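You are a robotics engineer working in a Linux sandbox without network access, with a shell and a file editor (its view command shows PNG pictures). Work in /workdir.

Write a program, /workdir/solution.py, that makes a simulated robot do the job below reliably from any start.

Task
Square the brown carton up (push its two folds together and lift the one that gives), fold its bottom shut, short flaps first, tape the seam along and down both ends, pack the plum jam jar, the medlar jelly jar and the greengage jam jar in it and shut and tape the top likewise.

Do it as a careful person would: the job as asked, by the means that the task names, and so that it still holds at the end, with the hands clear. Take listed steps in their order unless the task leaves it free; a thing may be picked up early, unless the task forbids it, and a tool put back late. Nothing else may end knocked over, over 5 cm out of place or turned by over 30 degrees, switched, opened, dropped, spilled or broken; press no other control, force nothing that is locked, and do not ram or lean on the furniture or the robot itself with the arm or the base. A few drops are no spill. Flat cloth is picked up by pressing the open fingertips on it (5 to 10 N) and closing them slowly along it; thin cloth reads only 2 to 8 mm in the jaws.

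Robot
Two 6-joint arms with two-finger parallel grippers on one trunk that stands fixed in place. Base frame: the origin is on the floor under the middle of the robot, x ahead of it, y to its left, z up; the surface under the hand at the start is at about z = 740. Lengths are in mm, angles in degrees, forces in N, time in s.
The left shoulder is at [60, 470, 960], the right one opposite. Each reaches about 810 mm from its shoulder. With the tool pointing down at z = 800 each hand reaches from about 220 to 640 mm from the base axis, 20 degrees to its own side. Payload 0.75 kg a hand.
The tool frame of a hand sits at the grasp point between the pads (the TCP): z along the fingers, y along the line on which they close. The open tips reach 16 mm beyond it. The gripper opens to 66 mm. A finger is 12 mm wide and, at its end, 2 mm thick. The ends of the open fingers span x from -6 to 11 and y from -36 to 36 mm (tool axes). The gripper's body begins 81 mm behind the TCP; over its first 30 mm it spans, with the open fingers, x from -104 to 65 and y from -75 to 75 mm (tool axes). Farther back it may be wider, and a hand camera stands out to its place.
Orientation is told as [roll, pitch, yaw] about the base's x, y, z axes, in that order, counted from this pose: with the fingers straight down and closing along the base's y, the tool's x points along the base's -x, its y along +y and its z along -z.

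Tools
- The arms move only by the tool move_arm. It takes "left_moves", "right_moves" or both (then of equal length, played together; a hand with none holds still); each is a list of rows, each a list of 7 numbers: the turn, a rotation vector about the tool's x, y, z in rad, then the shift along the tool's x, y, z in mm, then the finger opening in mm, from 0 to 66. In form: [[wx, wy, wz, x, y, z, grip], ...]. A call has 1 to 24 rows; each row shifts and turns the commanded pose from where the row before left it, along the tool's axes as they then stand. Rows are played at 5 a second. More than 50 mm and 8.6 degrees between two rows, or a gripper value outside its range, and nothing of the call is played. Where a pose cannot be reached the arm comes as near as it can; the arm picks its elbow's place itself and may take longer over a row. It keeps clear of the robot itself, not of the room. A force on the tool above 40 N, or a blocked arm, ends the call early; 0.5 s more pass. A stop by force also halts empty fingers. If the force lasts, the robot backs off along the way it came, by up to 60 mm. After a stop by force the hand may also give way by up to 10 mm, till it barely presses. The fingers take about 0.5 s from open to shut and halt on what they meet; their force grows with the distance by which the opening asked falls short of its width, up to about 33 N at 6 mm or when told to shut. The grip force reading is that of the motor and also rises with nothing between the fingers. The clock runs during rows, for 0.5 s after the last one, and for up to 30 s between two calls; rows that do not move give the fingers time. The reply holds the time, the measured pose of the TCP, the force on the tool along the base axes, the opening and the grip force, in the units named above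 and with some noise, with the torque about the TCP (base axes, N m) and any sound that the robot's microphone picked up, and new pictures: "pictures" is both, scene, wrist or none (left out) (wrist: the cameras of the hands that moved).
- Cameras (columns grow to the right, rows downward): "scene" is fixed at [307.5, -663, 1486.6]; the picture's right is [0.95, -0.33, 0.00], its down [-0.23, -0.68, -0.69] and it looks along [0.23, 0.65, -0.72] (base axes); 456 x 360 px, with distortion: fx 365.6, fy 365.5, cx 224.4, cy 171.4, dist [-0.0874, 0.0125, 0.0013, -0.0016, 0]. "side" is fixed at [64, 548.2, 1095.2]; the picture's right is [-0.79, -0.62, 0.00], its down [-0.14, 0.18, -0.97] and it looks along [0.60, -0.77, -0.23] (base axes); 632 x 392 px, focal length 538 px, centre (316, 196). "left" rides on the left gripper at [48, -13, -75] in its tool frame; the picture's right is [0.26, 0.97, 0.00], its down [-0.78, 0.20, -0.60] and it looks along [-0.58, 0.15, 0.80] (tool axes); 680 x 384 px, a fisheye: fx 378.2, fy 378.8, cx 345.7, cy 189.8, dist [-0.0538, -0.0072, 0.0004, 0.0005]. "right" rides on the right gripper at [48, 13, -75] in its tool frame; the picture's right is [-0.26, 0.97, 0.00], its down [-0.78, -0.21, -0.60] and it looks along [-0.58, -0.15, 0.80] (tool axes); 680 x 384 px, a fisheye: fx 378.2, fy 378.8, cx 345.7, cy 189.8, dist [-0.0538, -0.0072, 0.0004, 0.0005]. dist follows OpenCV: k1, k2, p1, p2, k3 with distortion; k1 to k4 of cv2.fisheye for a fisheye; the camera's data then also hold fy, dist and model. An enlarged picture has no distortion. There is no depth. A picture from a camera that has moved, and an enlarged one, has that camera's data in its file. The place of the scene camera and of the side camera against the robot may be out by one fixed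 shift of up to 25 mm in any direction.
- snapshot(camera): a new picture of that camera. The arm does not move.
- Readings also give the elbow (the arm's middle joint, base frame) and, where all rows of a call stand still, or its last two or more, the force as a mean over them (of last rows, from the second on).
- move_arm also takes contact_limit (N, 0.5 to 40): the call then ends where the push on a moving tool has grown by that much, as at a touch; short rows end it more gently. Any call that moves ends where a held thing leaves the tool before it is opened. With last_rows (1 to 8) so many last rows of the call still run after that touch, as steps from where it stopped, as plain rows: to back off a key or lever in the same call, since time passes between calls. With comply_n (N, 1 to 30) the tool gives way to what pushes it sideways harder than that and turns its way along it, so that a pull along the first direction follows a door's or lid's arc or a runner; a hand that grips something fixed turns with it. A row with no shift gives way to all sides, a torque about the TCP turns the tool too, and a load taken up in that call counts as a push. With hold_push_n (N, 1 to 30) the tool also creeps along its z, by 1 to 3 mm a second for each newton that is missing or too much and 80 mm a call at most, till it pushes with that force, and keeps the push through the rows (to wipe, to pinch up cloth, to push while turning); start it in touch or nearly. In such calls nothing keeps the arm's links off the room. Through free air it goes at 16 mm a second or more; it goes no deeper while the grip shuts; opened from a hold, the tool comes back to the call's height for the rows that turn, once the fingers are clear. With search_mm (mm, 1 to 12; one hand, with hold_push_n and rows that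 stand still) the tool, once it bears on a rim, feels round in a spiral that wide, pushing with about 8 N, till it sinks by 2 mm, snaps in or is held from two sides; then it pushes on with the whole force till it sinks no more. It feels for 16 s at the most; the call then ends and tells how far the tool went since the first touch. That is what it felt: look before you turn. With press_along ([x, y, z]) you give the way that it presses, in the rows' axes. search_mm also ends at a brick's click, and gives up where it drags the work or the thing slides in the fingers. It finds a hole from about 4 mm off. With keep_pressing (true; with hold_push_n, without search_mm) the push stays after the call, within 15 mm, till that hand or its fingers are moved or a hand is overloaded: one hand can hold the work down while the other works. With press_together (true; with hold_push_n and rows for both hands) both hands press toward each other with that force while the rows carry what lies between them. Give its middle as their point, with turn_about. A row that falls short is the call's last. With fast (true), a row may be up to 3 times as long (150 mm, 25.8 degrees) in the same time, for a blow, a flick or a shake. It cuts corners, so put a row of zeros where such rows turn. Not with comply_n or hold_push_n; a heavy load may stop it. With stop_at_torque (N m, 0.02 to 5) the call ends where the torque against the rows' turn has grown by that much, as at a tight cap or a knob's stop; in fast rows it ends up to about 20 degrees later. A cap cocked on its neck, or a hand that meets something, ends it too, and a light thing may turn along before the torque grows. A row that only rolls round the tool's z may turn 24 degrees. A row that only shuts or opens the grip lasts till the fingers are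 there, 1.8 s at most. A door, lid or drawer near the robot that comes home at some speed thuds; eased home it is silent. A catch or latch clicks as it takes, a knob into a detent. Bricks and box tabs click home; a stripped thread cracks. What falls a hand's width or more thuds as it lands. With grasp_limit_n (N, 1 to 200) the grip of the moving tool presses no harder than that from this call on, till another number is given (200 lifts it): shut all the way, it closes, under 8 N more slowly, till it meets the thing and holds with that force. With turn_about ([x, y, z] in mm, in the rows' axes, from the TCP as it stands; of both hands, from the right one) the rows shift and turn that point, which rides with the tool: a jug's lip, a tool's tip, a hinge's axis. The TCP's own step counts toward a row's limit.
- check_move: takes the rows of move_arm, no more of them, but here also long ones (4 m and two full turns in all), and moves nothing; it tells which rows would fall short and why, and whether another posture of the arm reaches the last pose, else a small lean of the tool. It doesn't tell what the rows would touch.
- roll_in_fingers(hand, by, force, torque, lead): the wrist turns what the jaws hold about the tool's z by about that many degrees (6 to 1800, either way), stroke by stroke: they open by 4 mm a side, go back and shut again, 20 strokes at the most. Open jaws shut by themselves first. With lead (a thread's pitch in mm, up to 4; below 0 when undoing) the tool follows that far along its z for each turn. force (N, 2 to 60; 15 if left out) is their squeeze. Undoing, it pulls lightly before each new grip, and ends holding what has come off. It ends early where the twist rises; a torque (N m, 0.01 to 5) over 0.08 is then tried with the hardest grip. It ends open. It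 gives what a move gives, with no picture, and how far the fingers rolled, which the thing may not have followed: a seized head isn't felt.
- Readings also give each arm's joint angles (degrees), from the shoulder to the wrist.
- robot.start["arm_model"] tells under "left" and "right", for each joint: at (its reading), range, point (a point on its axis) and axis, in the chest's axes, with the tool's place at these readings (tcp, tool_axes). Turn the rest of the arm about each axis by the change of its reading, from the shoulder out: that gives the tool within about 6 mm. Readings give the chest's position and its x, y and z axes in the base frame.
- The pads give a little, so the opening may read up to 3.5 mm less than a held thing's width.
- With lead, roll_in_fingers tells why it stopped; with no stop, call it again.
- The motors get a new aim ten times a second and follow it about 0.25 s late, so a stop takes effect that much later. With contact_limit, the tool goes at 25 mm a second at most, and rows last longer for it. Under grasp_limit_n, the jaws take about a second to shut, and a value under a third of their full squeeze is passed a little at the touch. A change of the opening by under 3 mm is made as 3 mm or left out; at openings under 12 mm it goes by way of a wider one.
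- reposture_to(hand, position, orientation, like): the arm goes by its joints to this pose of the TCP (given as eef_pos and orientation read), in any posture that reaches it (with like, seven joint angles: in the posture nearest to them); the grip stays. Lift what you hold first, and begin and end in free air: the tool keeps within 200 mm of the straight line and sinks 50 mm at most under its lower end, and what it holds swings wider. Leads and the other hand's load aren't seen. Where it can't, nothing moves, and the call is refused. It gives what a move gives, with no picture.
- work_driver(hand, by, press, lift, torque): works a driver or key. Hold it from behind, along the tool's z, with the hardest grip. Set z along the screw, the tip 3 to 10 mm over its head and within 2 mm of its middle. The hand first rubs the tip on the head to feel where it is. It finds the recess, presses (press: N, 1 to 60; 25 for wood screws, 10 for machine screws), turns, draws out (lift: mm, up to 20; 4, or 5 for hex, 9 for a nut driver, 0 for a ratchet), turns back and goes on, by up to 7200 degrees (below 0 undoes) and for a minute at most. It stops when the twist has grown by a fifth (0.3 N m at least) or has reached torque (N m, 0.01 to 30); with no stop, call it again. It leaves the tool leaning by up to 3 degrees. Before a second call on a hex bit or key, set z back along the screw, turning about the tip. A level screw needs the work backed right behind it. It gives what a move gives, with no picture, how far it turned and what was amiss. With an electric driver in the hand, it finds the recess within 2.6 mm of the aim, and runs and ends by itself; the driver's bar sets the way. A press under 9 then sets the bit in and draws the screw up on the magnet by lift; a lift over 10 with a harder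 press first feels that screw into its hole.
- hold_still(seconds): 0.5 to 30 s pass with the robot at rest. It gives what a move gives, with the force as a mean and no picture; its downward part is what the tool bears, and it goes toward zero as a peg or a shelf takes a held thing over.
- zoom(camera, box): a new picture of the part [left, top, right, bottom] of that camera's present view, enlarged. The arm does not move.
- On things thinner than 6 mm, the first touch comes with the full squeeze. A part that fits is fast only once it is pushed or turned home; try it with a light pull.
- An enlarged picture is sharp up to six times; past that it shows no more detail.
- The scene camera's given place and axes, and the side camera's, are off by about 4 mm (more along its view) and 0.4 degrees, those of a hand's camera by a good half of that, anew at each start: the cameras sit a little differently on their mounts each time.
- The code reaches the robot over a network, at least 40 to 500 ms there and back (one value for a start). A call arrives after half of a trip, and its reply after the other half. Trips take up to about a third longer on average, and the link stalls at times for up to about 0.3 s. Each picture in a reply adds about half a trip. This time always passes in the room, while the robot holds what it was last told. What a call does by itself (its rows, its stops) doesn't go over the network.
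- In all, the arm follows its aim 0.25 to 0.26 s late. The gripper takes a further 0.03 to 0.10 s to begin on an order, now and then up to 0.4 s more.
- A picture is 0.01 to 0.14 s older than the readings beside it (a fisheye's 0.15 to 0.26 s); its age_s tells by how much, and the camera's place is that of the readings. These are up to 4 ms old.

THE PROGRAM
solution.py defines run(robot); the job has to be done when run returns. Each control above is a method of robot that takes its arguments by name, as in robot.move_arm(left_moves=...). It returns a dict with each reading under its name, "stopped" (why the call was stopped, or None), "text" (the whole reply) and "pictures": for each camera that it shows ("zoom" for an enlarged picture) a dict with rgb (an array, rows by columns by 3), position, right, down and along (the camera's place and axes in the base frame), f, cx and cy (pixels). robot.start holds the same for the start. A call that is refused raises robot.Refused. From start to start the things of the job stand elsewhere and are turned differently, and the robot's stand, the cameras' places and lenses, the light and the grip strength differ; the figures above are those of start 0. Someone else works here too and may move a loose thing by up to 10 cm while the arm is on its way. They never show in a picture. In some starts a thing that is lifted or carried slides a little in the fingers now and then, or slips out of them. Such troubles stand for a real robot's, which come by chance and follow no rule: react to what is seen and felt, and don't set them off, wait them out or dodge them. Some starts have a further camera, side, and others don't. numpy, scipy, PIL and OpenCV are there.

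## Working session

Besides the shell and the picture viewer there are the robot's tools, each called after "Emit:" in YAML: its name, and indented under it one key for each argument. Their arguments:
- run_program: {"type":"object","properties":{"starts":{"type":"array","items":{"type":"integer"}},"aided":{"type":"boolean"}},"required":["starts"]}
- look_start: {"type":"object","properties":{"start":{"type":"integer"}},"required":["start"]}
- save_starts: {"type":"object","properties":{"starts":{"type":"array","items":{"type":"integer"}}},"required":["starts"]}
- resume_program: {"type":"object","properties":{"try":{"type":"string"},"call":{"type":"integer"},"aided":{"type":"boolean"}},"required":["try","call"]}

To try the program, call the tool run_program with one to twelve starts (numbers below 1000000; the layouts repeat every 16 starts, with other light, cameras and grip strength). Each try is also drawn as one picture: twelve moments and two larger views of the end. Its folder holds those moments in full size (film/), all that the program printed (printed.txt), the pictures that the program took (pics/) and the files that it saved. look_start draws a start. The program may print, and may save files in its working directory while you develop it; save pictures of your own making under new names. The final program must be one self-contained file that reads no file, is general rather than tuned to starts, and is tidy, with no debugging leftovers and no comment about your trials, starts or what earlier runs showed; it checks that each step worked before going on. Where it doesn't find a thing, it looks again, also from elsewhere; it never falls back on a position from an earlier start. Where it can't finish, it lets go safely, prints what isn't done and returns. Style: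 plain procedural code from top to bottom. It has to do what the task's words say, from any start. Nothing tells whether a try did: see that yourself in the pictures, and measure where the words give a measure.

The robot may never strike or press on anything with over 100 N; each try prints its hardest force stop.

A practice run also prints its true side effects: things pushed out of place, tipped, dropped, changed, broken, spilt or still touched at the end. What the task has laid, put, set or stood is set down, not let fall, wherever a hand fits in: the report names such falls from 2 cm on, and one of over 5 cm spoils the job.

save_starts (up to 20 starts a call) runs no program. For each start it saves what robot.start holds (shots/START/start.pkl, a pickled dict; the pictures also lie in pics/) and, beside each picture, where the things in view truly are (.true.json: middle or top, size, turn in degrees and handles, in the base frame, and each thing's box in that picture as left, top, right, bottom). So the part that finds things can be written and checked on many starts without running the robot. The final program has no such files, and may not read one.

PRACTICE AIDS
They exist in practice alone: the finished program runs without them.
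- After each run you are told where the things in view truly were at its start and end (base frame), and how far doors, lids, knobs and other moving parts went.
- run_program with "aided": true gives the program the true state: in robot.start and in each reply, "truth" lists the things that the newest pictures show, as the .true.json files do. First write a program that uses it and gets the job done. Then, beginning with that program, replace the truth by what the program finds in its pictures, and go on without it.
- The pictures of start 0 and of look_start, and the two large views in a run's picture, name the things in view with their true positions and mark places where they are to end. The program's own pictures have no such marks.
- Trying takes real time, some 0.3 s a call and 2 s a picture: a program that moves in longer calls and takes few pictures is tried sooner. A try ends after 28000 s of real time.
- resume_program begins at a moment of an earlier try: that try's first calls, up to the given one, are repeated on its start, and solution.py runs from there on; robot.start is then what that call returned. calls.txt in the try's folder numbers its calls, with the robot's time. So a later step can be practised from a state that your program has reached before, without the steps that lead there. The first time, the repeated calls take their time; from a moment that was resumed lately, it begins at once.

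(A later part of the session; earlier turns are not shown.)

```bash
cd /workdir; cat src/a_base.py src/b_motion.py
```

```text
"""Sets up the brown carton, tapes its bottom, packs the three jars and tapes its top.

Lengths are in mm and angles in degrees. A pose is (p, R): the point midway between the
fingertips and the tool's axes as columns, both in the room as the calibrated arms see it.
"""
from types import SimpleNamespace

import cv2
import numpy as np
from scipy.optimize import least_squares
from scipy.spatial import ConvexHull
from scipy.spatial.transform import Rotation

X, Y, Z, STILL = np.eye(4, 3)
HANDS = ("left", "right")
OTHER = {"left": "right", "right": "left"}
SIDE = {"left": 1, "right": -1}
TABLE = 740.0

# What the program knows as it goes: the robot, its last reply, the calibration, the things.
S = SimpleNamespace()


class Trouble(Exception):
    """A step did not work."""


# ---------------------------------------------------------------- geometry

CROSS = np.cross(np.eye(3), np.eye(3)[:, None]).reshape(3, 9)


def vec(*values):
    return np.array(values, float)


def norm(v):
    return np.sqrt(np.square(v).sum(-1))


def unit(v):
    return v / norm(v)[..., None]


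def level(v):
    return v * vec(1, 1, 0)


def sin(a):
    return np.sin(np.radians(a))


def cos(a):
    return np.cos(np.radians(a))


def azimuth(v):
    return np.degrees(np.arctan2(v[1], v[0]))


def wrap(a, period=360):
    return (a + period / 2) % period - period / 2


def turn(w):
    """The rotation matrices of rotation vectors in degrees."""
    angle = norm(w)[..., None, None] + 1e-12
    K = (w @ CROSS).reshape(w.shape[:-1] + (3, 3)) / angle
    return np.eye(3) + sin(angle) * K + (1 - cos(angle)) * K @ K


def turn_of(R):
    return Rotation.from_matrix(R).as_rotvec(degrees=True)


def heading(a):
    return vec(cos(a), sin(a), 0)


def tool_axes(z, x):
    """The tool's axes with the fingers along z and the camera as nearly toward x as can be."""
    z = unit(z)
    x = unit(x - z * (x @ z))
    return np.column_stack([x, np.cross(z, x), z])


def leaning(toward, tilt, camera):
    """The tool's axes, leaning by tilt from upright so that the hand lies toward a level direction."""
    return tool_axes(-toward * sin(tilt) - Z * cos(tilt), camera)


def moved(pose, shift):
    return pose[0] + shift, pose[1]


def between(a, b, share):
    return a[0] + (b[0] - a[0]) * share, turn(turn_of(b[1] @ a[1].T) * share) @ a[1]


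def block_distance(points, block):
    """Signed distances of points from a block, given as (middle, axes, half sizes)."""
    middle, axes, half = block
    d = np.abs((points - middle) @ axes) - half
    return norm(np.maximum(d, 0)) + np.minimum(d.max(-1), 0)


# ---------------------------------------------------------------- the arms' model

SHOULDER = {"left": vec(60, 470, 960), "right": vec(60, -470, 960)}
UPPER_ARM, FOREARM, WRIST_TO_TCP, TCP_TO_TIP = vec(60, 0, 300), 300.0, 199.8, vec(2.5, 0, 16)
JOINT_LOW, JOINT_HIGH = vec(-175, -104, 20, -175, -105, -175), vec(175, 70, 178, 175, 126, 175)
TOOL_DOWN = np.diag([-1., 1., -1.])
DECK = (vec(-110, 0, 803), np.eye(3), vec(300, 700, 30))

# Balls (x, y, z from the tips in tool axes, radius) that fill a finger and the rest of the hand.
FINGER_BALLS = np.array([(3, 1, -3, 3), (-3, 1, -3, 3), (0, 4, -14, 7), (8, 8, -30, 8), (-8, 8, -30, 8),
                         (15, 12, -48, 10), (-15, 12, -48, 10), (16, 15, -70, 13), (-16, 15, -70, 13)], float)
HAND_BALLS = np.array([(-2, y, -106, 23) for y in (-55, -20, 20, 55)] + [
    (-89, -8, -133, 27), (-89, 8, -133, 27), (-47, 0, -128, 20), (-2, 0, -146, 36), (-2, 0, -186, 34),
    (-2, 0, -216, 36), (52, 13, -94, 14), (33, 13, -98, 9)], float)


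def links(hand, q):
    """TCP, tool axes, elbow and wrist of an ideal arm at joint angles q, or at each row of them."""
    q1, q2, q3, q4, q5, q6 = np.moveaxis(q, -1, 0)[..., None]
    s = -SIDE[hand]
    R = turn(Z * s * q1)
    elbow = SHOULDER[hand] + R @ turn(Y * q2) @ UPPER_ARM
    R = R @ turn(Y * (q2 + q3 - 90))
    wrist = elbow + R[..., 0] * FOREARM
    R = R @ turn(X * s * q4) @ turn(Y * q5) @ turn(X * s * q6) @ turn(Y * 90)
    return wrist + R[..., 2] * WRIST_TO_TCP, R, elbow, wrist


def ideal_joints(hand, tcp, R, flip):
    """Joint angles of an ideal arm for a pose, and the mm by which it is too short. flip: sign of joint 5."""
    s = -SIDE[hand]
    w = tcp - R[:, 2] * WRIST_TO_TCP - SHOULDER[hand]
    a, b = norm(UPPER_ARM), FOREARM
    d = np.clip(norm(w), 30, a + b - 1)
    crank = np.degrees(np.arctan2(UPPER_ARM[0], UPPER_ARM[2]))
    q2 = np.degrees(np.arctan2(norm(w[:2]), w[2]) - np.arccos((a * a + d * d - b * b) / (2 * a * d))) - crank
    q3 = 180 - np.degrees(np.arccos((a * a + b * b - d * d) / (2 * a * b))) + crank
    M = (turn(Z * azimuth(w)) @ turn(Y * (q2 + q3 - 90))).T @ R @ turn(Y * -90)
    q5 = flip * np.degrees(np.arccos(np.clip(M[0, 0], -1, 1)))
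    q4, q6 = azimuth(flip * vec(-M[2, 0], M[1, 0])), azimuth(flip * vec(M[0, 2], M[0, 1]))
    return vec(s * azimuth(w), q2, q3, s * q4, q5, s * q6), norm(w) - d


def true_pose(hand, q, errors=None):
    """Where the fingertips are at joint readings q.

    An arm's errors are three rows: joint offsets, the shift and turn of its base, those of its camera.
    """
    errors = S.errors[hand] if errors is None else errors
    tcp, R = links(hand, q + errors[0])[:2]
    W = turn(errors[1, 3:])
    return SHOULDER[hand] + (tcp + R @ TCP_TO_TIP - SHOULDER[hand]) @ W.T + errors[1, :3], W @ R


def joints_for(hand, pose, flip):
    """Joint readings that put the fingertips at a pose, and the room left to the nearest limit."""
    errors = S.errors[hand]
    W = turn(errors[1, 3:]).T
    tcp = SHOULDER[hand] + W @ (pose[0] - pose[1] @ TCP_TO_TIP - errors[1, :3] - SHOULDER[hand])
    q, short = ideal_joints(hand, tcp, W @ pose[1], flip)
    q = q - errors[0]
    return q, min((q - JOINT_LOW).min(), (JOINT_HIGH - q).min(), flip * q[4] - 3) - abs(short)


def flip_of(q):
    return 1 if q[4] >= 0 else -1


def carried(balls, pose):
    """Balls given in tool axes, in the room."""
    centres = balls[:, :3] @ np.swapaxes(pose[1], -1, -2) + pose[0][..., None, :]
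    return np.concatenate([centres, np.broadcast_to(balls[:, 3:], centres.shape[:-1] + (1,))], -1)


def hand_balls(hand, opening):
    finger = FINGER_BALLS + vec(0, opening / 2, 0, 0)
    return np.vstack([finger, finger * vec(1, -1, 1, 1), HAND_BALLS * vec(1, -SIDE[hand], 1, 1)])


def arm_balls(hand, q, opening):
    """Balls that fill the fingers, the hand, the arm and what it carries."""
    _, _, elbow, wrist = links(hand, q + S.errors[hand][0])
    arm = [wrist + (elbow - wrist) * t for t in np.linspace(.12, 1, 7)]
    arm = np.stack(arm + [elbow + (SHOULDER[hand] - elbow) * t for t in (.15, .3, .45)], -2)
    pose = true_pose(hand, q)
    return np.concatenate([carried(hand_balls(hand, opening), pose), np.insert(arm, 3, 34, -1),
                           carried(S.load[hand], pose)], -2)


def ball_gap(a, b):
    return (norm(a[..., None, :3] - b[..., None, :, :3]) - a[..., None, 3] - b[..., None, :, 3]).min((-1, -2))


def block_gap(balls, blocks):
    return np.min([(block_distance(balls[..., :3], b) - balls[..., 3]).min(-1) for b in blocks], 0)


# ---------------------------------------------------------------- readings

def read_pose(reply, hand):
    """The TCP's pose as the motors tell it."""
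    R = Rotation.from_euler("xyz", reply[hand + "_orientation"], degrees=True).as_matrix() @ TOOL_DOWN
    return np.array(reply[hand + "_eef_pos"], float), R


def read_joints(reply, hand):
    coarse = np.delete(np.array(reply[hand + "_joint angles"], float), 2)
    fine = ideal_joints(hand, *read_pose(reply, hand), flip_of(coarse))[0]
    return np.r_[np.clip(fine[:3], coarse[:3] - .05, coarse[:3] + .05), coarse[3:]]


def take(reply):
    S.reply = reply
    S.joints = {hand: read_joints(reply, hand) for hand in HANDS}
    return reply


def where(hand):
    return true_pose(hand, S.joints[hand])


def aimed(hand):
    return true_pose(hand, S.aim[hand])


def lag(hand):
    """How far the fingertips are from where they are told to be."""
    return where(hand)[0] - aimed(hand)[0]


def width(hand):
    return S.reply[hand + "_gripper_width"]


def wait(seconds):
    take(S.robot.hold_still(seconds=seconds))


# ---------------------------------------------------------------- moving

JOINT_FRICTION, JOINT_STIFFNESS = vec(.1, .55, .45, .28, .22, .17), vec(1.25, 4.6, 4, 1.2, 1.2, .2)
NOTHING, NOWHERE = np.zeros((0, 4)), np.zeros((1, 4))
FULL_GRIP = 200
HELD_WIDTHS = {"carton": (1.4, 5), "tape gun": (17, 28), "jar": (42, 54)}


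def strain(hand, q, force, point):
    """How far the joints must be ordered on to exert a force at a point given in tool axes."""
    p, R = true_pose(hand, q + np.eye(7, 6) * .1)
    places = p + R @ point
    return (places[:6] - places[6]) @ force / np.radians(.1) / 1000 / JOINT_STIFFNESS


def command_for(hand, q):
    """The order that brings the joints to q in spite of their friction, their sag and what they bear."""
    S.lead[hand] = np.clip(S.lead[hand] + (q - S.aim[hand]) / .2, -1, 1)
    S.aim[hand] = q
    sag = vec(0, .7 * sin(q[1] + 11) + .9 * sin(q[1] + q[2]) - .35, .45 * sin(q[1] + q[2]), 0, 0, 0)
    if S.weight[hand]:
        sag -= strain(hand, q, Z * S.weight[hand], S.load[hand][:, :3].mean(0))
    return q + S.lead[hand] * JOINT_FRICTION + S.trim[hand] - sag + strain(hand, q, S.push[hand], S.point[hand])


def start_afresh(hand):
    """Takes the place where the arm stands as its aim."""
    S.aim[hand], S.command[hand] = S.joints[hand], links(hand, S.joints[hand])[:2]
    S.lead[hand], S.trim[hand], S.push[hand], S.unsure[hand] = np.zeros(6), np.zeros(6), STILL, True


def reposture(hand, q):
    tcp, R = links(hand, q)[:2]
    angles = Rotation.from_matrix(R @ TOOL_DOWN).as_euler("xyz", degrees=True)
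    take(S.robot.reposture_to(hand=hand, position=tcp.tolist(), orientation=angles.tolist(), like=np.insert(q, 2, 0).tolist()))
    S.aim[hand], S.command[hand], S.unsure[hand] = q, (tcp, R), False


def play(track, **options):
    """Plays a track: for each row, by hand, joint angles, an opening and a push. Tells whether it ran to its end."""
    rows = {hand: [] for hand in track[0]}
    for step in track:
        old = dict(S.command)
        for hand, (q, S.opening[hand], S.push[hand]) in step.items():
            S.command[hand] = links(hand, command_for(hand, q))[:2]
        parts = int(max(max(norm(S.command[h][0] - old[h][0]) / 49, norm(turn_of(S.command[h][1] @ old[h][1].T)) / 8.4)
                        for h in step)) + 1
        for hand in step:
            poses = [between(old[hand], S.command[hand], k / parts) for k in range(parts + 1)]
            rows[hand] += [[*np.radians(turn_of(a[1].T @ b[1])).tolist(), *((b[0] - a[0]) @ a[1]).tolist(), float(S.opening[hand])]
                           for a, b in zip(poses, poses[1:])]
    count = len(next(iter(rows.values())))
    for part in np.array_split(np.arange(count), (count + 23) // 24):
        reply = take(S.robot.move_arm(**{h + "_moves": [r[i] for i in part] for h, r in rows.items()}, **options))
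        stopped = reply["stopped"] or "out of reach" in reply["text"]
        if stopped:
            note("STOP", reply["stopped"] or [t for t in reply["text"].split("\n") if "out of reach" in t])  #D
            for hand in HANDS if reply["stopped"] else rows:
                start_afresh(hand)
        for hand in rows:
            if S.weight[hand] and (width(hand) < HELD_WIDTHS[S.held[hand]][0] / 2 or "left the tool" in str(stopped)):
                S.weight[hand] = 0
                raise Trouble("the %s has slipped out of the fingers" % S.held[hand])
        if stopped:
            return False
    return True


def goal(hand, pose=None, opening=None, push=None):
    """A waypoint: a hand's pose, opening and the force that it exerts. What is left out stays."""
    return {hand: (pose, opening, push)}


def glide(*waypoints, speed=20, spin=5, **options):
    """Moves the fingertips along straight lines. speed and spin are the most mm and degrees of a row."""
    hands = [h for h in HANDS if any(h in w for w in waypoints)]
    now, track = {h: (aimed(h), S.opening[h], S.push[h]) for h in hands}, []
    for waypoint in waypoints:
        then = {h: [old if new is None else new for old, new in zip(now[h], waypoint.get(h, now[h]))] for h in hands}
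        count = int(max(max(norm(then[h][0][0] - now[h][0][0]) / speed, norm(then[h][2] - now[h][2]) / 2.5,
                            norm(turn_of(then[h][0][1] @ now[h][0][1].T)) / spin) for h in hands) + .99)
        for share in np.linspace(0, 1, max(count, 1) + 1)[1:]:
            found = {h: joints_for(h, between(now[h][0], then[h][0], share), flip_of(S.aim[h])) for h in hands}
            last = {h: track[-1][h][0] if track else S.aim[h] for h in hands}
            if any(room < 0 or np.abs(q - last[h]).max() > 90 for h, (q, room) in found.items()):
                note("REACH", found)  #D
                raise Trouble("a move is out of the arm's reach")
            track.append({h: (found[h][0], then[h][1], now[h][2] + (then[h][2] - now[h][2]) * share) for h in hands})
        now = then
    return play(track, **options)


def go(hand, *poses, **options):
    return glide(*[goal(hand, pose) for pose in poses], **options)


def shift(hand, by, **options):
    return go(hand, moved(aimed(hand), by), **options)


def grip(hand, opening, **options):
    return glide(*[goal(hand, opening=opening)] * 2, **options)


def take_hold(hand, thing, squeeze=FULL_GRIP):
    grip(hand, 0, grasp_limit_n=squeeze)
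    note("hold", thing, width(hand), lag(hand))  #D
    if not HELD_WIDTHS[thing][0] < width(hand) < HELD_WIDTHS[thing][1]:
        raise Trouble("the fingers have missed the %s" % thing)
    S.held[hand] = thing


def let_go(hand, opening):
    S.held[hand], S.load[hand], S.weight[hand], S.point[hand] = None, NOTHING, 0, STILL
    grip(hand, opening)


def touch_down(*hands):
    """Lowers the fingertips till they bear on something. Returns the heights at which they do."""
    for _ in range(9):
        sinking = [h for h in hands if lag(h)[2] + S.reply[h + "_ft_force"][2] < 16]
        if sinking:
            glide({h: (moved(aimed(h), -Z * 2.5), None, None) for h in sinking})
    note("touch", *[(where(h)[0][2], lag(h)[2], S.reply[h + "_ft_force"][2]) for h in hands])  #D
    return {h: where(h)[0][2] for h in hands}


def correct(hand, most, gain=.9, way=None):
    """Trims a hand's orders by what it falls short of its aim, but not the way it pushes. Returns that, in mm."""
    p, R = where(hand)
    way = S.push[hand] / (norm(S.push[hand]) + 1e-9) if way is None else way
    off = lag(hand) + (R - aimed(hand)[1]) @ S.point[hand]
    short = S.aim[hand] - joints_for(hand, (p - way * (off @ way), R), flip_of(S.aim[hand]))[0]
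    off = norm(off - way * (off @ way))
    if off > 1.5:
        S.trim[hand] = np.clip(S.trim[hand] + short * gain, -most, most)
        S.lead[hand] = np.clip(S.lead[hand] + short / .1, -1, 1)
    return off


def settle(*hands, most=2):
    """Trims the orders, by at most so many degrees, till the hands stand where they are aimed."""
    for _ in range(3):
        off = [goal(h) for h in hands if correct(h, most) > 1.5]
        if not off:
            return
        glide(*[dict(item for waypoint in off for item in waypoint.items())] * 2)


def slacken(*hands):
    for hand in hands:
        S.trim[hand] = np.zeros(6)


def force_through(*waypoints, **options):
    """Moves along waypoints against a load, trimming the orders at each."""
    for waypoint in waypoints:
        if not glide(waypoint, **options):
            raise Trouble("a hand is blocked")
        for hand in waypoint:
            correct(hand, vec(7, 3, 3, 4, 6, 4), .7)


# ---------------------------------------------------------------- finding a way

FIXED = [DECK, (vec(0, 0, TABLE - 50), np.eye(3), vec(2000, 2000, 50)), (vec(-220, 0, 1200), np.eye(3), vec(80, 150, 400))] + [
    (p - Z * 60, np.eye(3), vec(60, 80, 80)) for p in SHOULDER.values()]
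PACE = vec(6, 5, 6, 9, 8, 12)
REST = vec(10, -25, 85, 0, 95, 10)


def obstacles(*but):
    return FIXED + [block for name, blocks in S.things.items() if name not in but for block in blocks]


def clearance(hand, q, opening, blocks, other=None):
    """The gap between an arm at q and the blocks or the other arm."""
    balls = arm_balls(hand, q, opening)
    other = arm_balls(OTHER[hand], S.aim[OTHER[hand]], S.opening[OTHER[hand]]) if other is None else other
    return np.minimum(block_gap(balls, blocks), ball_gap(balls, other) - 12)


def joint_line(a, b, pace=PACE):
    return np.linspace(a, b, int(np.abs((b - a) / pace).max()) + 2)[1:]


def find_way(hand, end, opening):
    """Corners of a free path of the joints, found by growing two random trees toward each other."""
    blocks, start = obstacles(), S.aim[hand]
    ends = np.array([start, end])
    snug = np.minimum(clearance(hand, ends, opening, blocks), 22) - 2

    def free(a, b):
        q = joint_line(a, b, PACE / 4)
        away = np.abs((q[:, None] - ends) / PACE).max(-1)
        return (clearance(hand, q, opening, blocks) > np.minimum((snug + 4 * away).min(1), 20)).all()

    trees, random = [[[start]], [[end]]], np.random.default_rng(1)
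    way = [start, end] if free(start, end) else None
    for attempt in range(1500):
        if way:
            break
        mine, theirs = trees[attempt % 2], trees[1 - attempt % 2]
        middle = start + (end - start) * random.random()
        target = middle + (REST - middle) * random.random() * vec(1, 1, 1, .3, .3, .3) + random.normal(size=6) * PACE * 3
        branch = min(mine, key=lambda b: norm((b[-1] - target) / PACE))
        new = joint_line(branch[-1], np.clip(target, JOINT_LOW + 4, JOINT_HIGH - 4), PACE * random.uniform(1, 6))[0]
        if abs(new[4]) > 12 and free(branch[-1], new):
            mine.append(branch + [new])
            other = min(theirs, key=lambda b: norm((b[-1] - new) / PACE))
            if free(new, other[-1]):
                way = (mine[-1] + other[::-1])[::1 if attempt % 2 == 0 else -1]
    if not way:
        raise Trouble("no free way for the %s arm" % hand)
    corners = [0]
    while corners[-1] < len(way) - 1:
        here = corners[-1]
        corners.append(next(k for k in range(len(way) - 1, here, -1) if k == here + 1 or free(way[here], way[k])))
    return [way[k] for k in corners]


def travel(hand, q, opening=None, pace=1.0):
    """Takes an arm through free air to joint angles q."""
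    opening = S.opening[hand] if opening is None else opening
    for _ in range(2):
        if S.unsure[hand]:
            reposture(hand, S.joints[hand])
        S.trim[hand] = np.zeros(6)
        corners = find_way(hand, q, max(opening, S.opening[hand]))
        steps = np.vstack([joint_line(a, b, PACE * pace) for a, b in zip(corners, corners[1:])])
        steps = steps[np.abs(steps[:, 4]) > min(6, abs(q[4]) - .1)]
        flips = np.flatnonzero(np.diff(np.sign(np.r_[S.aim[hand][4], steps[:, 4]])))
        for k, part in enumerate(np.split(steps, flips)):
            if k:
                reposture(hand, part[0])
            if len(part) and not play([{hand: (step, opening, STILL)} for step in part]):
                break
        else:
            return
    raise Trouble("the %s arm was stopped on its way" % hand)


def rest(*hands):
    for hand in hands:
        travel(hand, REST)


def posture(hand, ways, opening=66, but=(), other=None, least=-1e9, spare=1):
    """Of several ways, each a list of poses, the one that the arm follows with most room.

    Returns its number and the joint angles at its first pose. least is the gap that it has to keep,
    spare the degrees to the joints' limits.
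    """
    best, blocks = (-1e9, None, None), [b for b in obstacles(*but) if b is not FIXED[1]]
    for number, poses in enumerate(ways):
        for flip in (1, -1):
            q, room = map(np.array, zip(*[joints_for(hand, pose, flip) for pose in poses]))
            if room.min() < spare or np.abs(np.diff(q, axis=0)).max(initial=0) > 100:
                continue
            gap = clearance(hand, q, opening, blocks, other).min()
            score = min(room.min(), 15) + 2 * min(gap, 12) - .01 * np.abs(q[0] - S.aim[hand]).sum()
            if gap > least and score > best[0]:
                best = score, number, q[0]
    if best[1] is None:
        raise Trouble("the %s arm cannot reach" % hand)
    best[0] > 25 or note("posture", hand, *best)  #D
    return best[1:]


def first_that_works(plan, choices):
    for choice in choices:
        try:
            return choice, plan(choice)
        except Trouble:
            pass
    raise Trouble("the arm has no room or reach for a step")
```

```bash
cd /workdir; cat src/c_vision.py src/d_looking.py
```

```text
# ---------------------------------------------------------------- the carton's model

LENGTH, WIDTH, CARD, FLAP = 200.0, 140.0, 3.5, 70.0
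WALLS = ("front", "back", "left", "right")


def carton(middle, axes, square=90.0, flaps=None):
    """A carton: its middle, its axes (along the seam, toward the top, from front to back), the angle
    between its walls and the angles of the folded flaps, by (wall, end), with end +1 for the top."""
    return SimpleNamespace(middle=middle, axes=axes, square=square, flaps=dict(flaps or {}))


def wall_frame(box, wall):
    """A wall's middle, its lengthwise direction, its outward normal, its half length and half height."""
    along, up, back = box.axes.T
    across = along * cos(box.square) + back * sin(box.square)
    if wall in ("front", "back"):
        s = 1 if wall == "back" else -1
        return box.middle + s * (across * WIDTH + back * CARD) / 2, along, s * back, LENGTH / 2, 48.0
    s = 1 if wall == "right" else -1
    out = s * np.cross(up, across)
    return box.middle + (s * along * LENGTH + out * CARD) / 2, across, out, WIDTH / 2, 44.5


def hinge(box, wall, end):
    """The middle of a flap's crease, the direction of the unfolded flap and the wall's outward normal."""
    middle, _, out, _, height = wall_frame(box, wall)
    return middle + end * height * box.axes[:, 1], end * box.axes[:, 1], out


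def on_flap(crease, angle, radius, above=0.0):
    """A point at a radius from the crease and some way over the outer face of a flap folded by angle."""
    pivot, up, out = crease
    return pivot + radius * (up * cos(angle) - out * sin(angle)) + (above + CARD / 2) * (out * cos(angle) + up * sin(angle))


def panels(box):
    """The walls and flaps as blocks."""
    blocks = []
    for wall in WALLS:
        middle, along, out, half, height = wall_frame(box, wall)
        blocks.append((middle, np.column_stack([along, box.axes[:, 1], out]), vec(half, height, CARD / 2)))
        for end in (1, -1):
            pivot, up, _ = hinge(box, wall, end)
            angle = box.flaps.get((wall, end), 0)
            way = up * cos(angle) - out * sin(angle)
            blocks.append((pivot + way * FLAP / 2, np.column_stack([along, way, np.cross(along, way)]),
                           vec(half - 3.8, FLAP / 2, CARD / 2)))
    return blocks


def brown_part(box):
    """The panels as they look: their cut edges are dark."""
    return [(middle, axes, half - vec(0, 0, .9)) for middle, axes, half in panels(box)]


def flat_carton(x, y, yaw, square=2.0):
    """A carton that lies on its front wall."""
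    return carton(vec(x, y, TABLE + CARD + WIDTH / 2 * sin(square)), turn(Z * yaw), square)


def standing(box):
    return abs(box.axes[2, 1]) > .7


def upper_end(box):
    return 1 if box.axes[2, 1] > 0 else -1


# ---------------------------------------------------------------- the other things' models

SPOKES = unit(np.array([(x, y, z) for x in (-1, 0, 1) for y in (-1, 0, 1) for z in (-1, 0, 1) if x or y or z], float))


def drum(middle, radius, half_height):
    """Points that span an upright cylinder."""
    return np.array([middle + heading(a) * radius + Z * z for a in range(0, 360, 12) for z in (half_height, -half_height)])


def bar(middle, half, rounding):
    """Points that span a block with rounded edges."""
    return np.array([middle + (half - rounding) * corner + spoke * rounding for corner in np.sign(SPOKES[SPOKES.all(1)])
                     for spoke in SPOKES if (spoke * corner >= 0).all()])


# The tape gun's frame has its origin in the roller, x from the handle to the nose and z along the roller, up as it lies.
GUN_PARTS = [(bar(vec(-226.5, 31.9, .5), vec(63.7, 10.5, 15.8), 4.2), "red"), (drum(vec(-104.4, 57.1, 0), 53.8, 24.2), "tape")]
GUN_HUB = (drum(vec(-104.4, 57.1, 24), 36.6, .5), "red")
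GUN_MIDDLE = vec(-138.5, 50.5, 0)

JARS = {"plum jam jar": "purple", "medlar jelly jar": "orange", "greengage jam jar": "green"}
JAR_RADIUS, JAR_HEIGHT = 25.5, 64.0
LID_CHECK = cv2.getStructuringElement(cv2.MORPH_ELLIPSE, (13, 13))  # Fills the white checks on the lids.
JAR_PARTS = [(np.vstack([drum(Z * 25, JAR_RADIUS, 24), drum(Z * 58, 24.5, 6)]), "other")]

# The leaflet leans back from its origin, the middle of its lower edge, along its x.
LEAFLET_SLOPE, LEAFLET_WIDTH, LEAFLET_LENGTH = vec(.45, 0, .893), 420.0, 297.0


def solids(pose, parts):
    return [(*pose, points, tone) for points, tone in parts]


# ---------------------------------------------------------------- cameras

def project(camera, points):
    c = (points - camera.position) @ camera.axes
    k = camera.dist
    if camera.fisheye:
        r = norm(c[..., :2]) + 1e-9
        t = np.minimum(np.arctan2(r, c[..., 2]), 1.6)
        x, y = np.moveaxis(c[..., :2], -1, 0) * t * (1 + t**2 * (k[0] + t**2 * (k[1] + t**2 * (k[2] + t**2 * k[3])))) / r
    else:
        x, y = np.clip(np.moveaxis(c[..., :2], -1, 0) / np.maximum(c[..., 2], 1), -1.5, 1.5)
        r2 = x * x + y * y
        s = 1 + r2 * (k[0] + r2 * (k[1] + r2 * k[4]))
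        x, y = x * s + 2 * k[2] * x * y + k[3] * (r2 + 2 * x * x), y * s + k[2] * (r2 + 2 * y * y) + 2 * k[3] * x * y
    return np.stack([x, y], -1) * camera.focal + camera.centre


def nudged(camera, d):
    return SimpleNamespace(**{**vars(camera), "position": camera.position + d[:3], "axes": turn(d[3:6]) @ camera.axes})


def placed(view, errors=None):
    """A hand camera's view, put where the arm's errors say that it was."""
    errors = S.errors[view.hand] if errors is None else errors
    p, R = true_pose(view.hand, view.joints[view.hand], errors)
    return SimpleNamespace(**{**vars(view), "position": p + R @ (view.mount[0] + errors[2, :3]),
                              "axes": R @ turn(errors[2, 3:]) @ view.mount[1], "errors": errors})


def ramp(v, low, high):
    return np.clip((v - low) / (high - low), 0, 1)


def make_view(name, picture, reply):
    """A picture with its camera, its colour measures and the part that the robot itself does not hide."""
    view = SimpleNamespace(
        hand=name if name in HANDS else None, rgb=picture["rgb"], position=np.array(picture["position"]),
        axes=np.column_stack([picture[k] for k in ("right", "down", "along")]),
        focal=vec(picture["f"], picture.get("fy", picture["f"])), centre=vec(picture["cx"], picture["cy"]),
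        dist=picture.get("dist", np.zeros(5)), fisheye=picture.get("model") == "fisheye",
        joints={h: read_joints(reply, h) for h in HANDS})
    if view.hand:
        tcp, R = read_pose(reply, name)
        view.mount = (R.T @ (view.position - tcp) - TCP_TO_TIP, R.T @ view.axes)
        view = placed(view)
    smooth = cv2.GaussianBlur(view.rgb.astype(np.float32), (0, 0), .8) + 4
    red, yellow = np.log(smooth[..., 0] / smooth[..., 1]), np.log(smooth[..., 1] / smooth[..., 2])
    view.light = np.log(smooth.mean(2) + 10)
    bluish = (red + yellow < -.03) & (red < -.02) & (yellow < .12) & (smooth[..., 2] > 85)
    table = np.median(np.vstack([np.stack([red, yellow, view.light], -1)[bluish], (-.1, -.04, 5.3)]), 0)
    view.warmth = red + yellow
    glow = view.warmth - (255 - smooth[..., 0]) * .003  # The cameras wash bright colours out.
    red, yellow = red - table[0], yellow - table[1]
    warm, other = ramp(red, 0, .1) * ramp(yellow - .55 * red, 0, .12), ramp(np.hypot(red, .8 * yellow), .07, .18)
    view.tones = {"brown": warm * ramp(red + yellow, .27, .47), "orange": warm * ramp(glow, .5, .72),
                  "red": ramp(red - yellow, .2, .8) * ramp(yellow, -.3, -.1), "other": other,
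                  "white": ramp(red + yellow + view.light - table[2], .05, .3) * ramp(-red - yellow, -.4, -.28),
                  "green": ramp(-red, .02, .15) * ramp(yellow, .18, .34), "purple": ramp(red, .12, .28) * ramp(-yellow, .05, .2)}
    view.tones["tape"] = (view.tones["brown"] + view.tones["orange"]) / 2
    view.tones["chequered"] = ramp(cv2.blur(np.abs(view.light - cv2.blur(view.light, (9, 9))), (11, 11)), .03, .07)
    for tone in (*JARS.values(), "other"):
        view.tones[tone] = cv2.morphologyEx(view.tones[tone], cv2.MORPH_CLOSE, LID_CHECK)
    hidden = np.zeros(red.shape, np.uint8)
    for hand in HANDS:
        balls = arm_balls(hand, view.joints[hand], reply[hand + "_gripper_width"])
        n = len(FINGER_BALLS)
        groups = [balls[:n], balls[n:2 * n]] + ([] if hand == name else list(balls[2 * n:, None]))
        for group in groups:
            points = (group[:, None, :3] + SPOKES * (group[:, None, 3:] + (3 if hand == name else 14))).reshape(-1, 3)
            points = points[unit(points - view.position) @ view.axes[:, 2] > .1]
            if len(points):
                cv2.fillConvexPoly(hidden, cv2.convexHull(project(view, points).astype(np.int32)), 1)
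    view.clear = 1 - hidden.astype(np.float32)
    return view


def sample(image, uv):
    uv = np.atleast_3d(uv.astype(np.float32)) if uv.ndim == 3 else uv[None].astype(np.float32)
    return cv2.remap(image, uv[..., 0], uv[..., 1], cv2.INTER_LINEAR).squeeze()


# ---------------------------------------------------------------- searching the table

def ring(middle, radius, count=10):
    return np.array([middle + heading(360 * k / count) * radius for k in range(count)])


def row(start, end, count=6):
    return np.linspace(start, end, count)


def rectangle(a, b):
    return np.vstack([row(vec(-a, s * b, 0), vec(a, s * b, 0), 9) for s in (1, -1)] + [
        row(vec(s * a, -b, 0), vec(s * a, b, 0), 7) for s in (1, -1)])


# What a thing looks like from above: a tone, a height, whether it shows or not, and points in the thing's frame.
GUN_MARKS = [("red", 780, 1, row(vec(-35, -19, 0), vec(-140, -19, 0))), ("red", 794, 1, ring(vec(34, 7, 0), 24)),
             ("red", 780, -1, np.vstack([row(vec(-45, v, 0), vec(-140, v, 0)) for v in (-54, 16)])),
             ("orange", 794, 1, ring(vec(34, 7, 0), 45))]
LEAFLET_MARKS = [("white", 740, -1, row(vec(-12, -200, 0), vec(-12, 200, 0), 20)),
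                 ("white", 750, 1, row(vec(5, -200, 0), vec(5, 200, 0), 20)),
                 ("white", 770, 1, np.array([(15, v, 0) for v in (-203, 203)])),
                 ("white", 770, -1, np.array([(15, v, 0) for v in (-222, 222)]))]


def jar_marks(name):
    return [(JARS[name], TABLE + JAR_HEIGHT, sign, ring(STILL, radius, 14)) for sign, radius in ((1, 9), (1, 19), (-1, 33))] + [
        ("other", TABLE, 1, ring(STILL, 18)), ("brown", TABLE, -1, ring(STILL, 50))]


def packed_jar_marks(name):
    return [(tone, TABLE + 2 * CARD + JAR_HEIGHT, 1, ring(STILL, radius, 14)) for tone in (JARS[name], "chequered") for radius in (9, 19)]


def lying_jar_marks(name):
    lid = [(JARS[name], TABLE + 46, 1, row(vec(u, -12, 0), vec(u, 12, 0))) for u in (24, 27)]
    return lid + [("other", TABLE + JAR_RADIUS, sign, rectangle(33 - 10 * sign, 26 - 9 * sign)) for sign in (1, -1)]


def carton_marks(box):
    """The marks of a carton that lies or stands as the given one does."""
    axes = turn(Z * azimuth(box.axes[:, 0]))
    reach = np.array([np.abs((middle - box.middle) @ axes) + np.abs(axes.T @ own) @ half for middle, own, half in panels(box)])
    half, top = reach.max(0)[:2], box.middle[2] + reach[::3, 2].max()
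    return [("brown", z, sign, rectangle(*half - 15 * sign)) for z in (TABLE + 8, top - 3) for sign in (1, -1)]


def shows(views, tone, points):
    """From 1 where the views show a tone at the points to -1 where they do not; 0 where none sees them."""
    total, weight = 0, .15
    for view in views:
        uv = project(view, points)
        seen = sample(view.clear, uv) * (first_hit(view.position, points, [DECK], -12) > 1)
        total, weight = total + seen * (2 * sample(view.tones[tone], uv) - 1), weight + seen
    return total / weight


def search(views, marks, middle, reach, yaws=(0,), step=4):
    """The place within reach of a point and the yaw at which a thing's marks fit best, and how well, up to 1."""
    margin, count = int(max(norm(mark[3]).max() for mark in marks) / step) + 2, int(reach / step)
    line = np.arange(-count - margin, count + margin + 1) * step
    grid = level(middle) + line[:, None, None] * X + line[:, None] * Y
    maps = {(tone, z): shows(views, tone, grid + Z * z).astype(np.float32) for tone, z, _, _ in marks}
    best, size = (-1, None, None), 2 * count + 1
    for yaw in yaws:
        score = 0
        for tone, z, sign, points in marks:
            cells = np.round(points @ turn(Z * yaw).T / step).astype(int) + margin
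            score = score + sign * sum(maps[tone, z][i:i + size, j:j + size] for i, j, _ in cells) / len(cells) / len(marks)
        i, j = np.unravel_index(cv2.blur(score, (3, 3)).argmax(), score.shape)
        best = max(best, (score[i, j], grid[i + margin, j + margin], yaw), key=lambda b: b[0])
    return best[1], best[2], best[0]


# ---------------------------------------------------------------- fitting outlines

def first_hit(eye, points, blocks, shrink=0.0):
    """The share of the way from the eye to each point at which a block is first met."""
    first = np.full(points.shape[:-1], np.inf)
    for middle, axes, half in blocks:
        start, way = (eye - middle) @ axes, (points - eye) @ axes + 1e-9
        a, b = (shrink - half - start) / way, (half - shrink - start) / way
        enter, leave = np.minimum(a, b).max(-1), np.maximum(a, b).min(-1)
        first = np.where((enter < leave) & (enter > 0), np.minimum(first, enter), first)
    return first


def block_points(blocks, index, local):
    middles, axes = (np.array([b[k] for b in blocks])[index] for k in (0, 1))
    return middles + np.einsum("nij,nj->ni", axes, local)


def outline(eye, blocks, spacing=9):
    """Points on the blocks' visible outlines: block, place and outward way in its axes, and whether
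    only background lies beyond."""
    index, local, outward = [], [], []
    for i, (middle, axes, half) in enumerate(blocks):
        seen_from = (eye - middle) @ axes
        for k in np.flatnonzero(half > 5):
            u, v = (k + 1) % 3, (k + 2) % 3
            for su, sv in ((1, 1), (1, -1), (-1, 1), (-1, -1)):
                if (su * seen_from[u] > half[u]) == (sv * seen_from[v] > half[v]):
                    continue
                n = int(2 * half[k] / spacing)
                p = np.zeros((n, 3))
                p[:, k], p[:, u], p[:, v] = ((np.arange(n) + .5) / n * 2 - 1) * half[k], su * half[u], sv * half[v]
                way = unit(np.cross(p - seen_from, np.eye(3)[k]))
                index += [i] * n
                local.append(p)
                outward.append(way * np.sign(way[:, u] * su + way[:, v] * sv)[:, None])
    index, local, outward = np.array(index), np.vstack(local), np.vstack(outward)
    points = block_points(blocks, index, local)
    distance = norm(points - eye)
    near, far = (block_points(blocks, index, local + d * outward) for d in (2.5, 6))
    beyond = first_hit(eye, near, blocks)
    keep = (first_hit(eye, points, blocks, .3) > 1 - 2 / distance) & (beyond > 1 + 8 / distance)
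    keep &= first_hit(eye, points, [DECK], -12) > 1
    return index[keep], local[keep], outward[keep], (np.isinf(beyond) & np.isinf(first_hit(eye, far, blocks)))[keep]


def silhouette(eye, shapes, spacing=4):
    """The same for convex solids, each as if it stood alone."""
    rows = []
    for i, (origin, axes, points, _) in enumerate(shapes):
        hull = ConvexHull(np.vstack([(eye - origin) @ axes, points]))
        for corners, plane in zip(hull.simplices, hull.equations):
            if 0 in corners:
                a, b = hull.points[corners[corners > 0]]
                n = int(norm(b - a) / spacing + .75)
                rows += [(i, a + (b - a) * (k + .5) / n, plane[:3], True) for k in range(n)]
    return map(np.array, zip(*rows))


def edge_evidence(view, model, x, scale):
    """Across each outline point, how much each place looks like that edge; and how the points move with x."""
    camera, blocks = model(x)
    plain = len(blocks[0]) == 3
    index, local, outward, rim = (outline if plain else silhouette)(camera.position, blocks)
    tones = np.array(["brown" if plain else b[3] for b in blocks])[index]

    def pixels(values, offset=0):
        camera, blocks = model(values)
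        return project(camera, block_points(blocks, index, local + offset))

    uv = pixels(x)
    normal = unit(pixels(x, outward) - uv)
    slopes = np.stack([((pixels(x + .1 * e) - uv) * normal).sum(1) / .1 for e in np.eye(len(x))], 1)
    width = int(np.clip(scale / 2, 2, 8))
    reach = int(2.5 * scale + width + 1)
    across = np.arange(-reach, reach + 1.0)
    grid = uv[:, None] + across[:, None] * normal[:, None]

    def profile(image):
        return sum(sample(image, grid + k * normal[:, None, ::-1] * [1, -1]) for k in (-3, 0, 3)) / 3

    def fall(image, w):
        return cv2.filter2D(profile(image), -1, np.r_[np.ones(w), 0, -np.ones(w)][None] / w)

    clear = cv2.erode((profile(view.clear) > .99).astype(np.uint8), np.ones((1, 2 * width + 1), np.uint8))
    inner = .4 * ramp(np.abs(fall(view.light, 2)), 0, .25) ** 2 * (scale < 8)
    outer = sum(ramp(fall(view.tones[tone], width), 0, 1) ** 2 * (tones == tone)[:, None] for tone in set(tones))
    evidence = (np.where(rim[:, None], outer, inner) if plain else outer + 5 * inner * (scale < 5)) * clear
    return evidence, across, slopes, rim & (clear[:, reach] > 0)


def fit_outline(views, model, spread, scales):
    """Finds the values x, around zero by spread, for which model(view, x) = (camera, blocks) fits the views.

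    Returns x, its covariance and the share of the silhouette that was found.
    """
    x, prior = np.zeros(len(spread)), np.diag(1 / np.square(spread))
    for scale in scales:
        found = [edge_evidence(v, lambda values: model(v, values), x, scale) for v in views]
        evidence, slopes, rim = (np.concatenate([f[k] for f in found]) for k in (0, 2, 3))
        across, step = found[0][1], np.zeros(len(x))
        for _ in range(4):
            likely = evidence * np.exp(-.5 * ((across - (slopes @ step)[:, None]) / scale) ** 2)
            weight = likely.max(1) / (likely.max(1) + .1) / (scale * scale + 1) / 4
            information = slopes.T * weight @ slopes + prior
            step = np.linalg.solve(information, slopes.T * weight @ (likely @ across / (likely.sum(1) + 1e-9)) - prior @ x)
        x = x + step
    return x, np.linalg.inv(information), (likely.max(1)[rim] > .15).sum() / max(rim.sum(), 25)


def fingertips(view):
    """Where the corners of the open fingertips should lie in a hand's view."""
    p, R = true_pose(view.hand, view.joints[view.hand], view.errors)
    return project(view, p + np.array([(6, 33.2, 0), (6, -33.2, 0)]) @ R.T)


def find_fingertips(views):
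    """Where they do lie. The fingers stand still in the views of a hand, while the room moves."""
    light = np.sort([cv2.GaussianBlur(v.rgb.max(2).astype(np.float32), (0, 0), .7) for v in views], 0)[2:].mean(0)
    corners = []
    for slant, corner in zip((.35, -.35), fingertips(views[0])):
        left, top = (corner - 45).astype(int)
        window = light[top:top + 110, left:left + 90]
        labels = cv2.connectedComponents((window < np.percentile(window, [10, 75]).mean()).astype(np.uint8))[1]
        rows, columns = np.nonzero(labels == np.bincount(labels[labels > 0]).argmax())
        height = rows + slant * columns
        highest = height < height.min() + 1.5
        corners.append((left + columns[highest].mean(), top + rows[highest].mean()))
    return np.array(corners)


def calibrate(views, place):
    """Finds the arms' errors and the flat carton's place (x, y, yaw) from hand views of it."""
    spread = np.array([[1, 1, 1, 3, 3, 3], [2.5, 2.5, 2.5, .3, .3, .3], [2.3, 2.3, 2.3, .3, .3, .3]])
    slack = np.diag(np.square([.7, .7, .7, .15, .15, .15]))
    own = {h: [v for v in views if v.hand == h] for h in HANDS}
    tips = {h: find_fingertips(own[h]) for h in HANDS}
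    for doubt, scales in ((4, (32, 24, 16, 10, 6, 4, 2.5)), (1.5, (10, 6, 4, 2.5, 1.5)), (1, (4, 2.5, 1.5, 1.5))):
        blocks, start, sightings = brown_part(flat_carton(*place)), place, []
        for view in map(placed, views):
            d, covariance, share = fit_outline([view], lambda v, x: (nudged(v, x), blocks), doubt * vec(4, 4, 4, 1, 1, 1), scales)
            if share > .6:
                sightings.append((view, nudged(view, d), np.linalg.inv(np.linalg.cholesky(covariance + slack))))

        def misfit(x):
            errors, W = dict(zip(HANDS, x[3:].reshape(2, 3, 6) * spread)), turn(Z * (x[2] - start[2]))
            rows = [x[3:]] + [(fingertips(placed(own[h][0], errors[h])) - tips[h]).ravel() / 1.5 for h in HANDS]
            for view, seen, whiten in sightings:
                camera = placed(view, errors[view.hand])
                position = W.T @ (camera.position - vec(*x[:2], 0)) + vec(*start[:2], 0)
                rows.append(whiten @ np.r_[position - seen.position, turn_of(W.T @ camera.axes @ seen.axes.T)])
            return np.concatenate(rows)

        best = least_squares(misfit, np.r_[place, np.ravel([S.errors[h] / spread for h in HANDS])], loss="soft_l1", f_scale=2, max_nfev=12)
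        place, S.errors = best.x[:3], dict(zip(HANDS, best.x[3:].reshape(2, 3, 6) * spread))
    agree = [s[0].hand for s, r in zip(sightings, norm(best.fun[44:].reshape(-1, 6))) if r < 5]
    return place, min(agree.count(h) for h in HANDS)


# ---------------------------------------------------------------- looking

def begin(robot):
    S.robot, S.things, S.jars, S.packed, S.maybe = robot, {}, {}, [], []
    S.box, S.doubted, S.held = None, STILL, {h: None for h in HANDS}
    S.gun_home, S.gun_astray = None, False
    S.errors, S.load = {h: np.zeros((3, 6)) for h in HANDS}, {h: NOTHING for h in HANDS}
    S.weight, S.point = {h: 0 for h in HANDS}, {h: STILL for h in HANDS}
    S.aim, S.command, S.lead, S.trim, S.push, S.unsure = {}, {}, {}, {}, {}, {}
    take(robot.start)
    S.opening = {h: min(max(width(h), 0), 66) for h in HANDS}
    for hand in HANDS:
        start_afresh(hand)


def look(name):
    wait(.5)
    return make_view(name, S.robot.snapshot(camera=name)["pictures"][name], S.reply)


def camera_pose(hand, target, toward, elevation, distance, roll=0):
    """The pose at which a hand's camera faces a target from a level direction."""
    s = SIDE[hand]
    along = -toward * cos(elevation) - Z * sin(elevation)
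    R = turn(along * roll) @ tool_axes(along, np.cross(along, Z)) @ tool_axes(vec(-.58, .15 * s, .8), vec(.26 * s, .97, 0)).T
    return target - along * distance - R @ (vec(48, -13 * s, -75) - TCP_TO_TIP), R


def face(hand, target, bearing, elevation, distance):
    """Takes a hand to where its camera faces a target, as nearly from the given side as it can."""
    best, blocks = (-1e9, None), obstacles()
    for swing in (0, -20, 20, -45, 45):
        for rise in (0, 12, -12):
            for roll in range(0, 360, 30):
                pose = camera_pose(hand, target, heading(bearing + swing), min(elevation + rise, 88), distance, roll)
                q, room = joints_for(hand, pose, 1)
                score = -abs(swing) - abs(rise) - .1 * np.abs(q - S.aim[hand]).sum()
                if room > 8 and score > best[0] and clearance(hand, q, 66, blocks) > 25:
                    best = score, q
    if best[1] is None:
        raise Trouble("the %s hand finds no place to look from" % hand)
    travel(hand, best[1], 66)


def put_carton(box):
    S.box, S.things["carton"] = box, panels(box)


def fit_carton(views, box, doubt, flaps=None):
    """Fits a carton on the table to the views.

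    doubt is in mm; flaps gives the doubt in the angles of those that may have moved.
    """
    flaps = flaps or {}

    def shaped(x):
        angles = {**box.flaps, **{key: box.flaps.get(key, 0) + a for key, a in zip(flaps, x[7:])}}
        rise = 0 if standing(box) else WIDTH / 2 * (sin(box.square + x[6]) - sin(box.square))
        return carton(box.middle + x[:3] + Z * rise, turn(x[3:6]) @ box.axes, box.square + x[6], angles)

    def model(view, x):
        return view, brown_part(shaped(x))

    spread = vec(doubt, doubt, 2, 1, 1, doubt / 2, doubt / 3, *flaps.values())
    scales = [s for s in (32, 24, 16, 10, 6, 4, 2.5, 1.5, 1.5) if s < 1.5 * max([doubt, *flaps.values()]) + 3]
    x, _, share = fit_outline(views, model, spread, scales)
    return shaped(x), share


def survey(doubt=8, flap_doubt=6):
    """Looks at the carton with both hands and brings its model up to date. S.maybe lists shapes that it may have instead."""
    views, first = [], S.box

    def fit(shape, doubt):
        return fit_carton(views, shape, doubt, {(wall, upper_end(shape)): flap_doubt for wall in WALLS if standing(shape)})

    def sought(shape):
        yaw = azimuth(shape.axes[:, 0])
        place, found, _ = search(views, carton_marks(shape), shape.middle, 160, yaw + np.arange(-40, 41, 4), 5)
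        return carton(place + Z * shape.middle[2], turn(Z * (found - yaw)) @ shape.axes, shape.square, shape.flaps)

    for bearing, elevation, distance, enough in ((100, 55, 330, .8), (140, 62, 430, .78), (120, 72, 470, .7))[not standing(first):]:
        for hand in HANDS:
            face(hand, first.middle + Z * 40 * standing(first), SIDE[hand] * bearing, elevation, distance)
        views += [look(hand) for hand in HANDS]
        box, share = fit(first, doubt)
        for shape in (first, *S.maybe):
            if share < .9:
                box, share = max((box, share), fit(sought(shape), 14), key=lambda found: found[1])
        note("survey", share, *show(box))  #D
        if share > enough:
            S.maybe = []
            put_carton(box)
            truth("  is", (), ())  #D
            return
    raise Trouble("the carton does not look as it should")


def recheck(*hands):
    """A last look before the hands touch the carton. A doubt that a survey has since cleared is not raised again."""
    box, share = fit_carton([look(hand) for hand in hands], S.box, 6)
    off = norm(box.middle - S.box.middle) + 1.5 * norm(turn_of(box.axes @ S.box.axes.T))
    note("recheck", sys._getframe(1).f_code.co_name, share, off)  #D
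    if (share < .6 or off > 11) and norm(S.box.middle - S.doubted) > 5:
        S.doubted = S.box.middle
        raise Trouble("the carton is not where it was")
```

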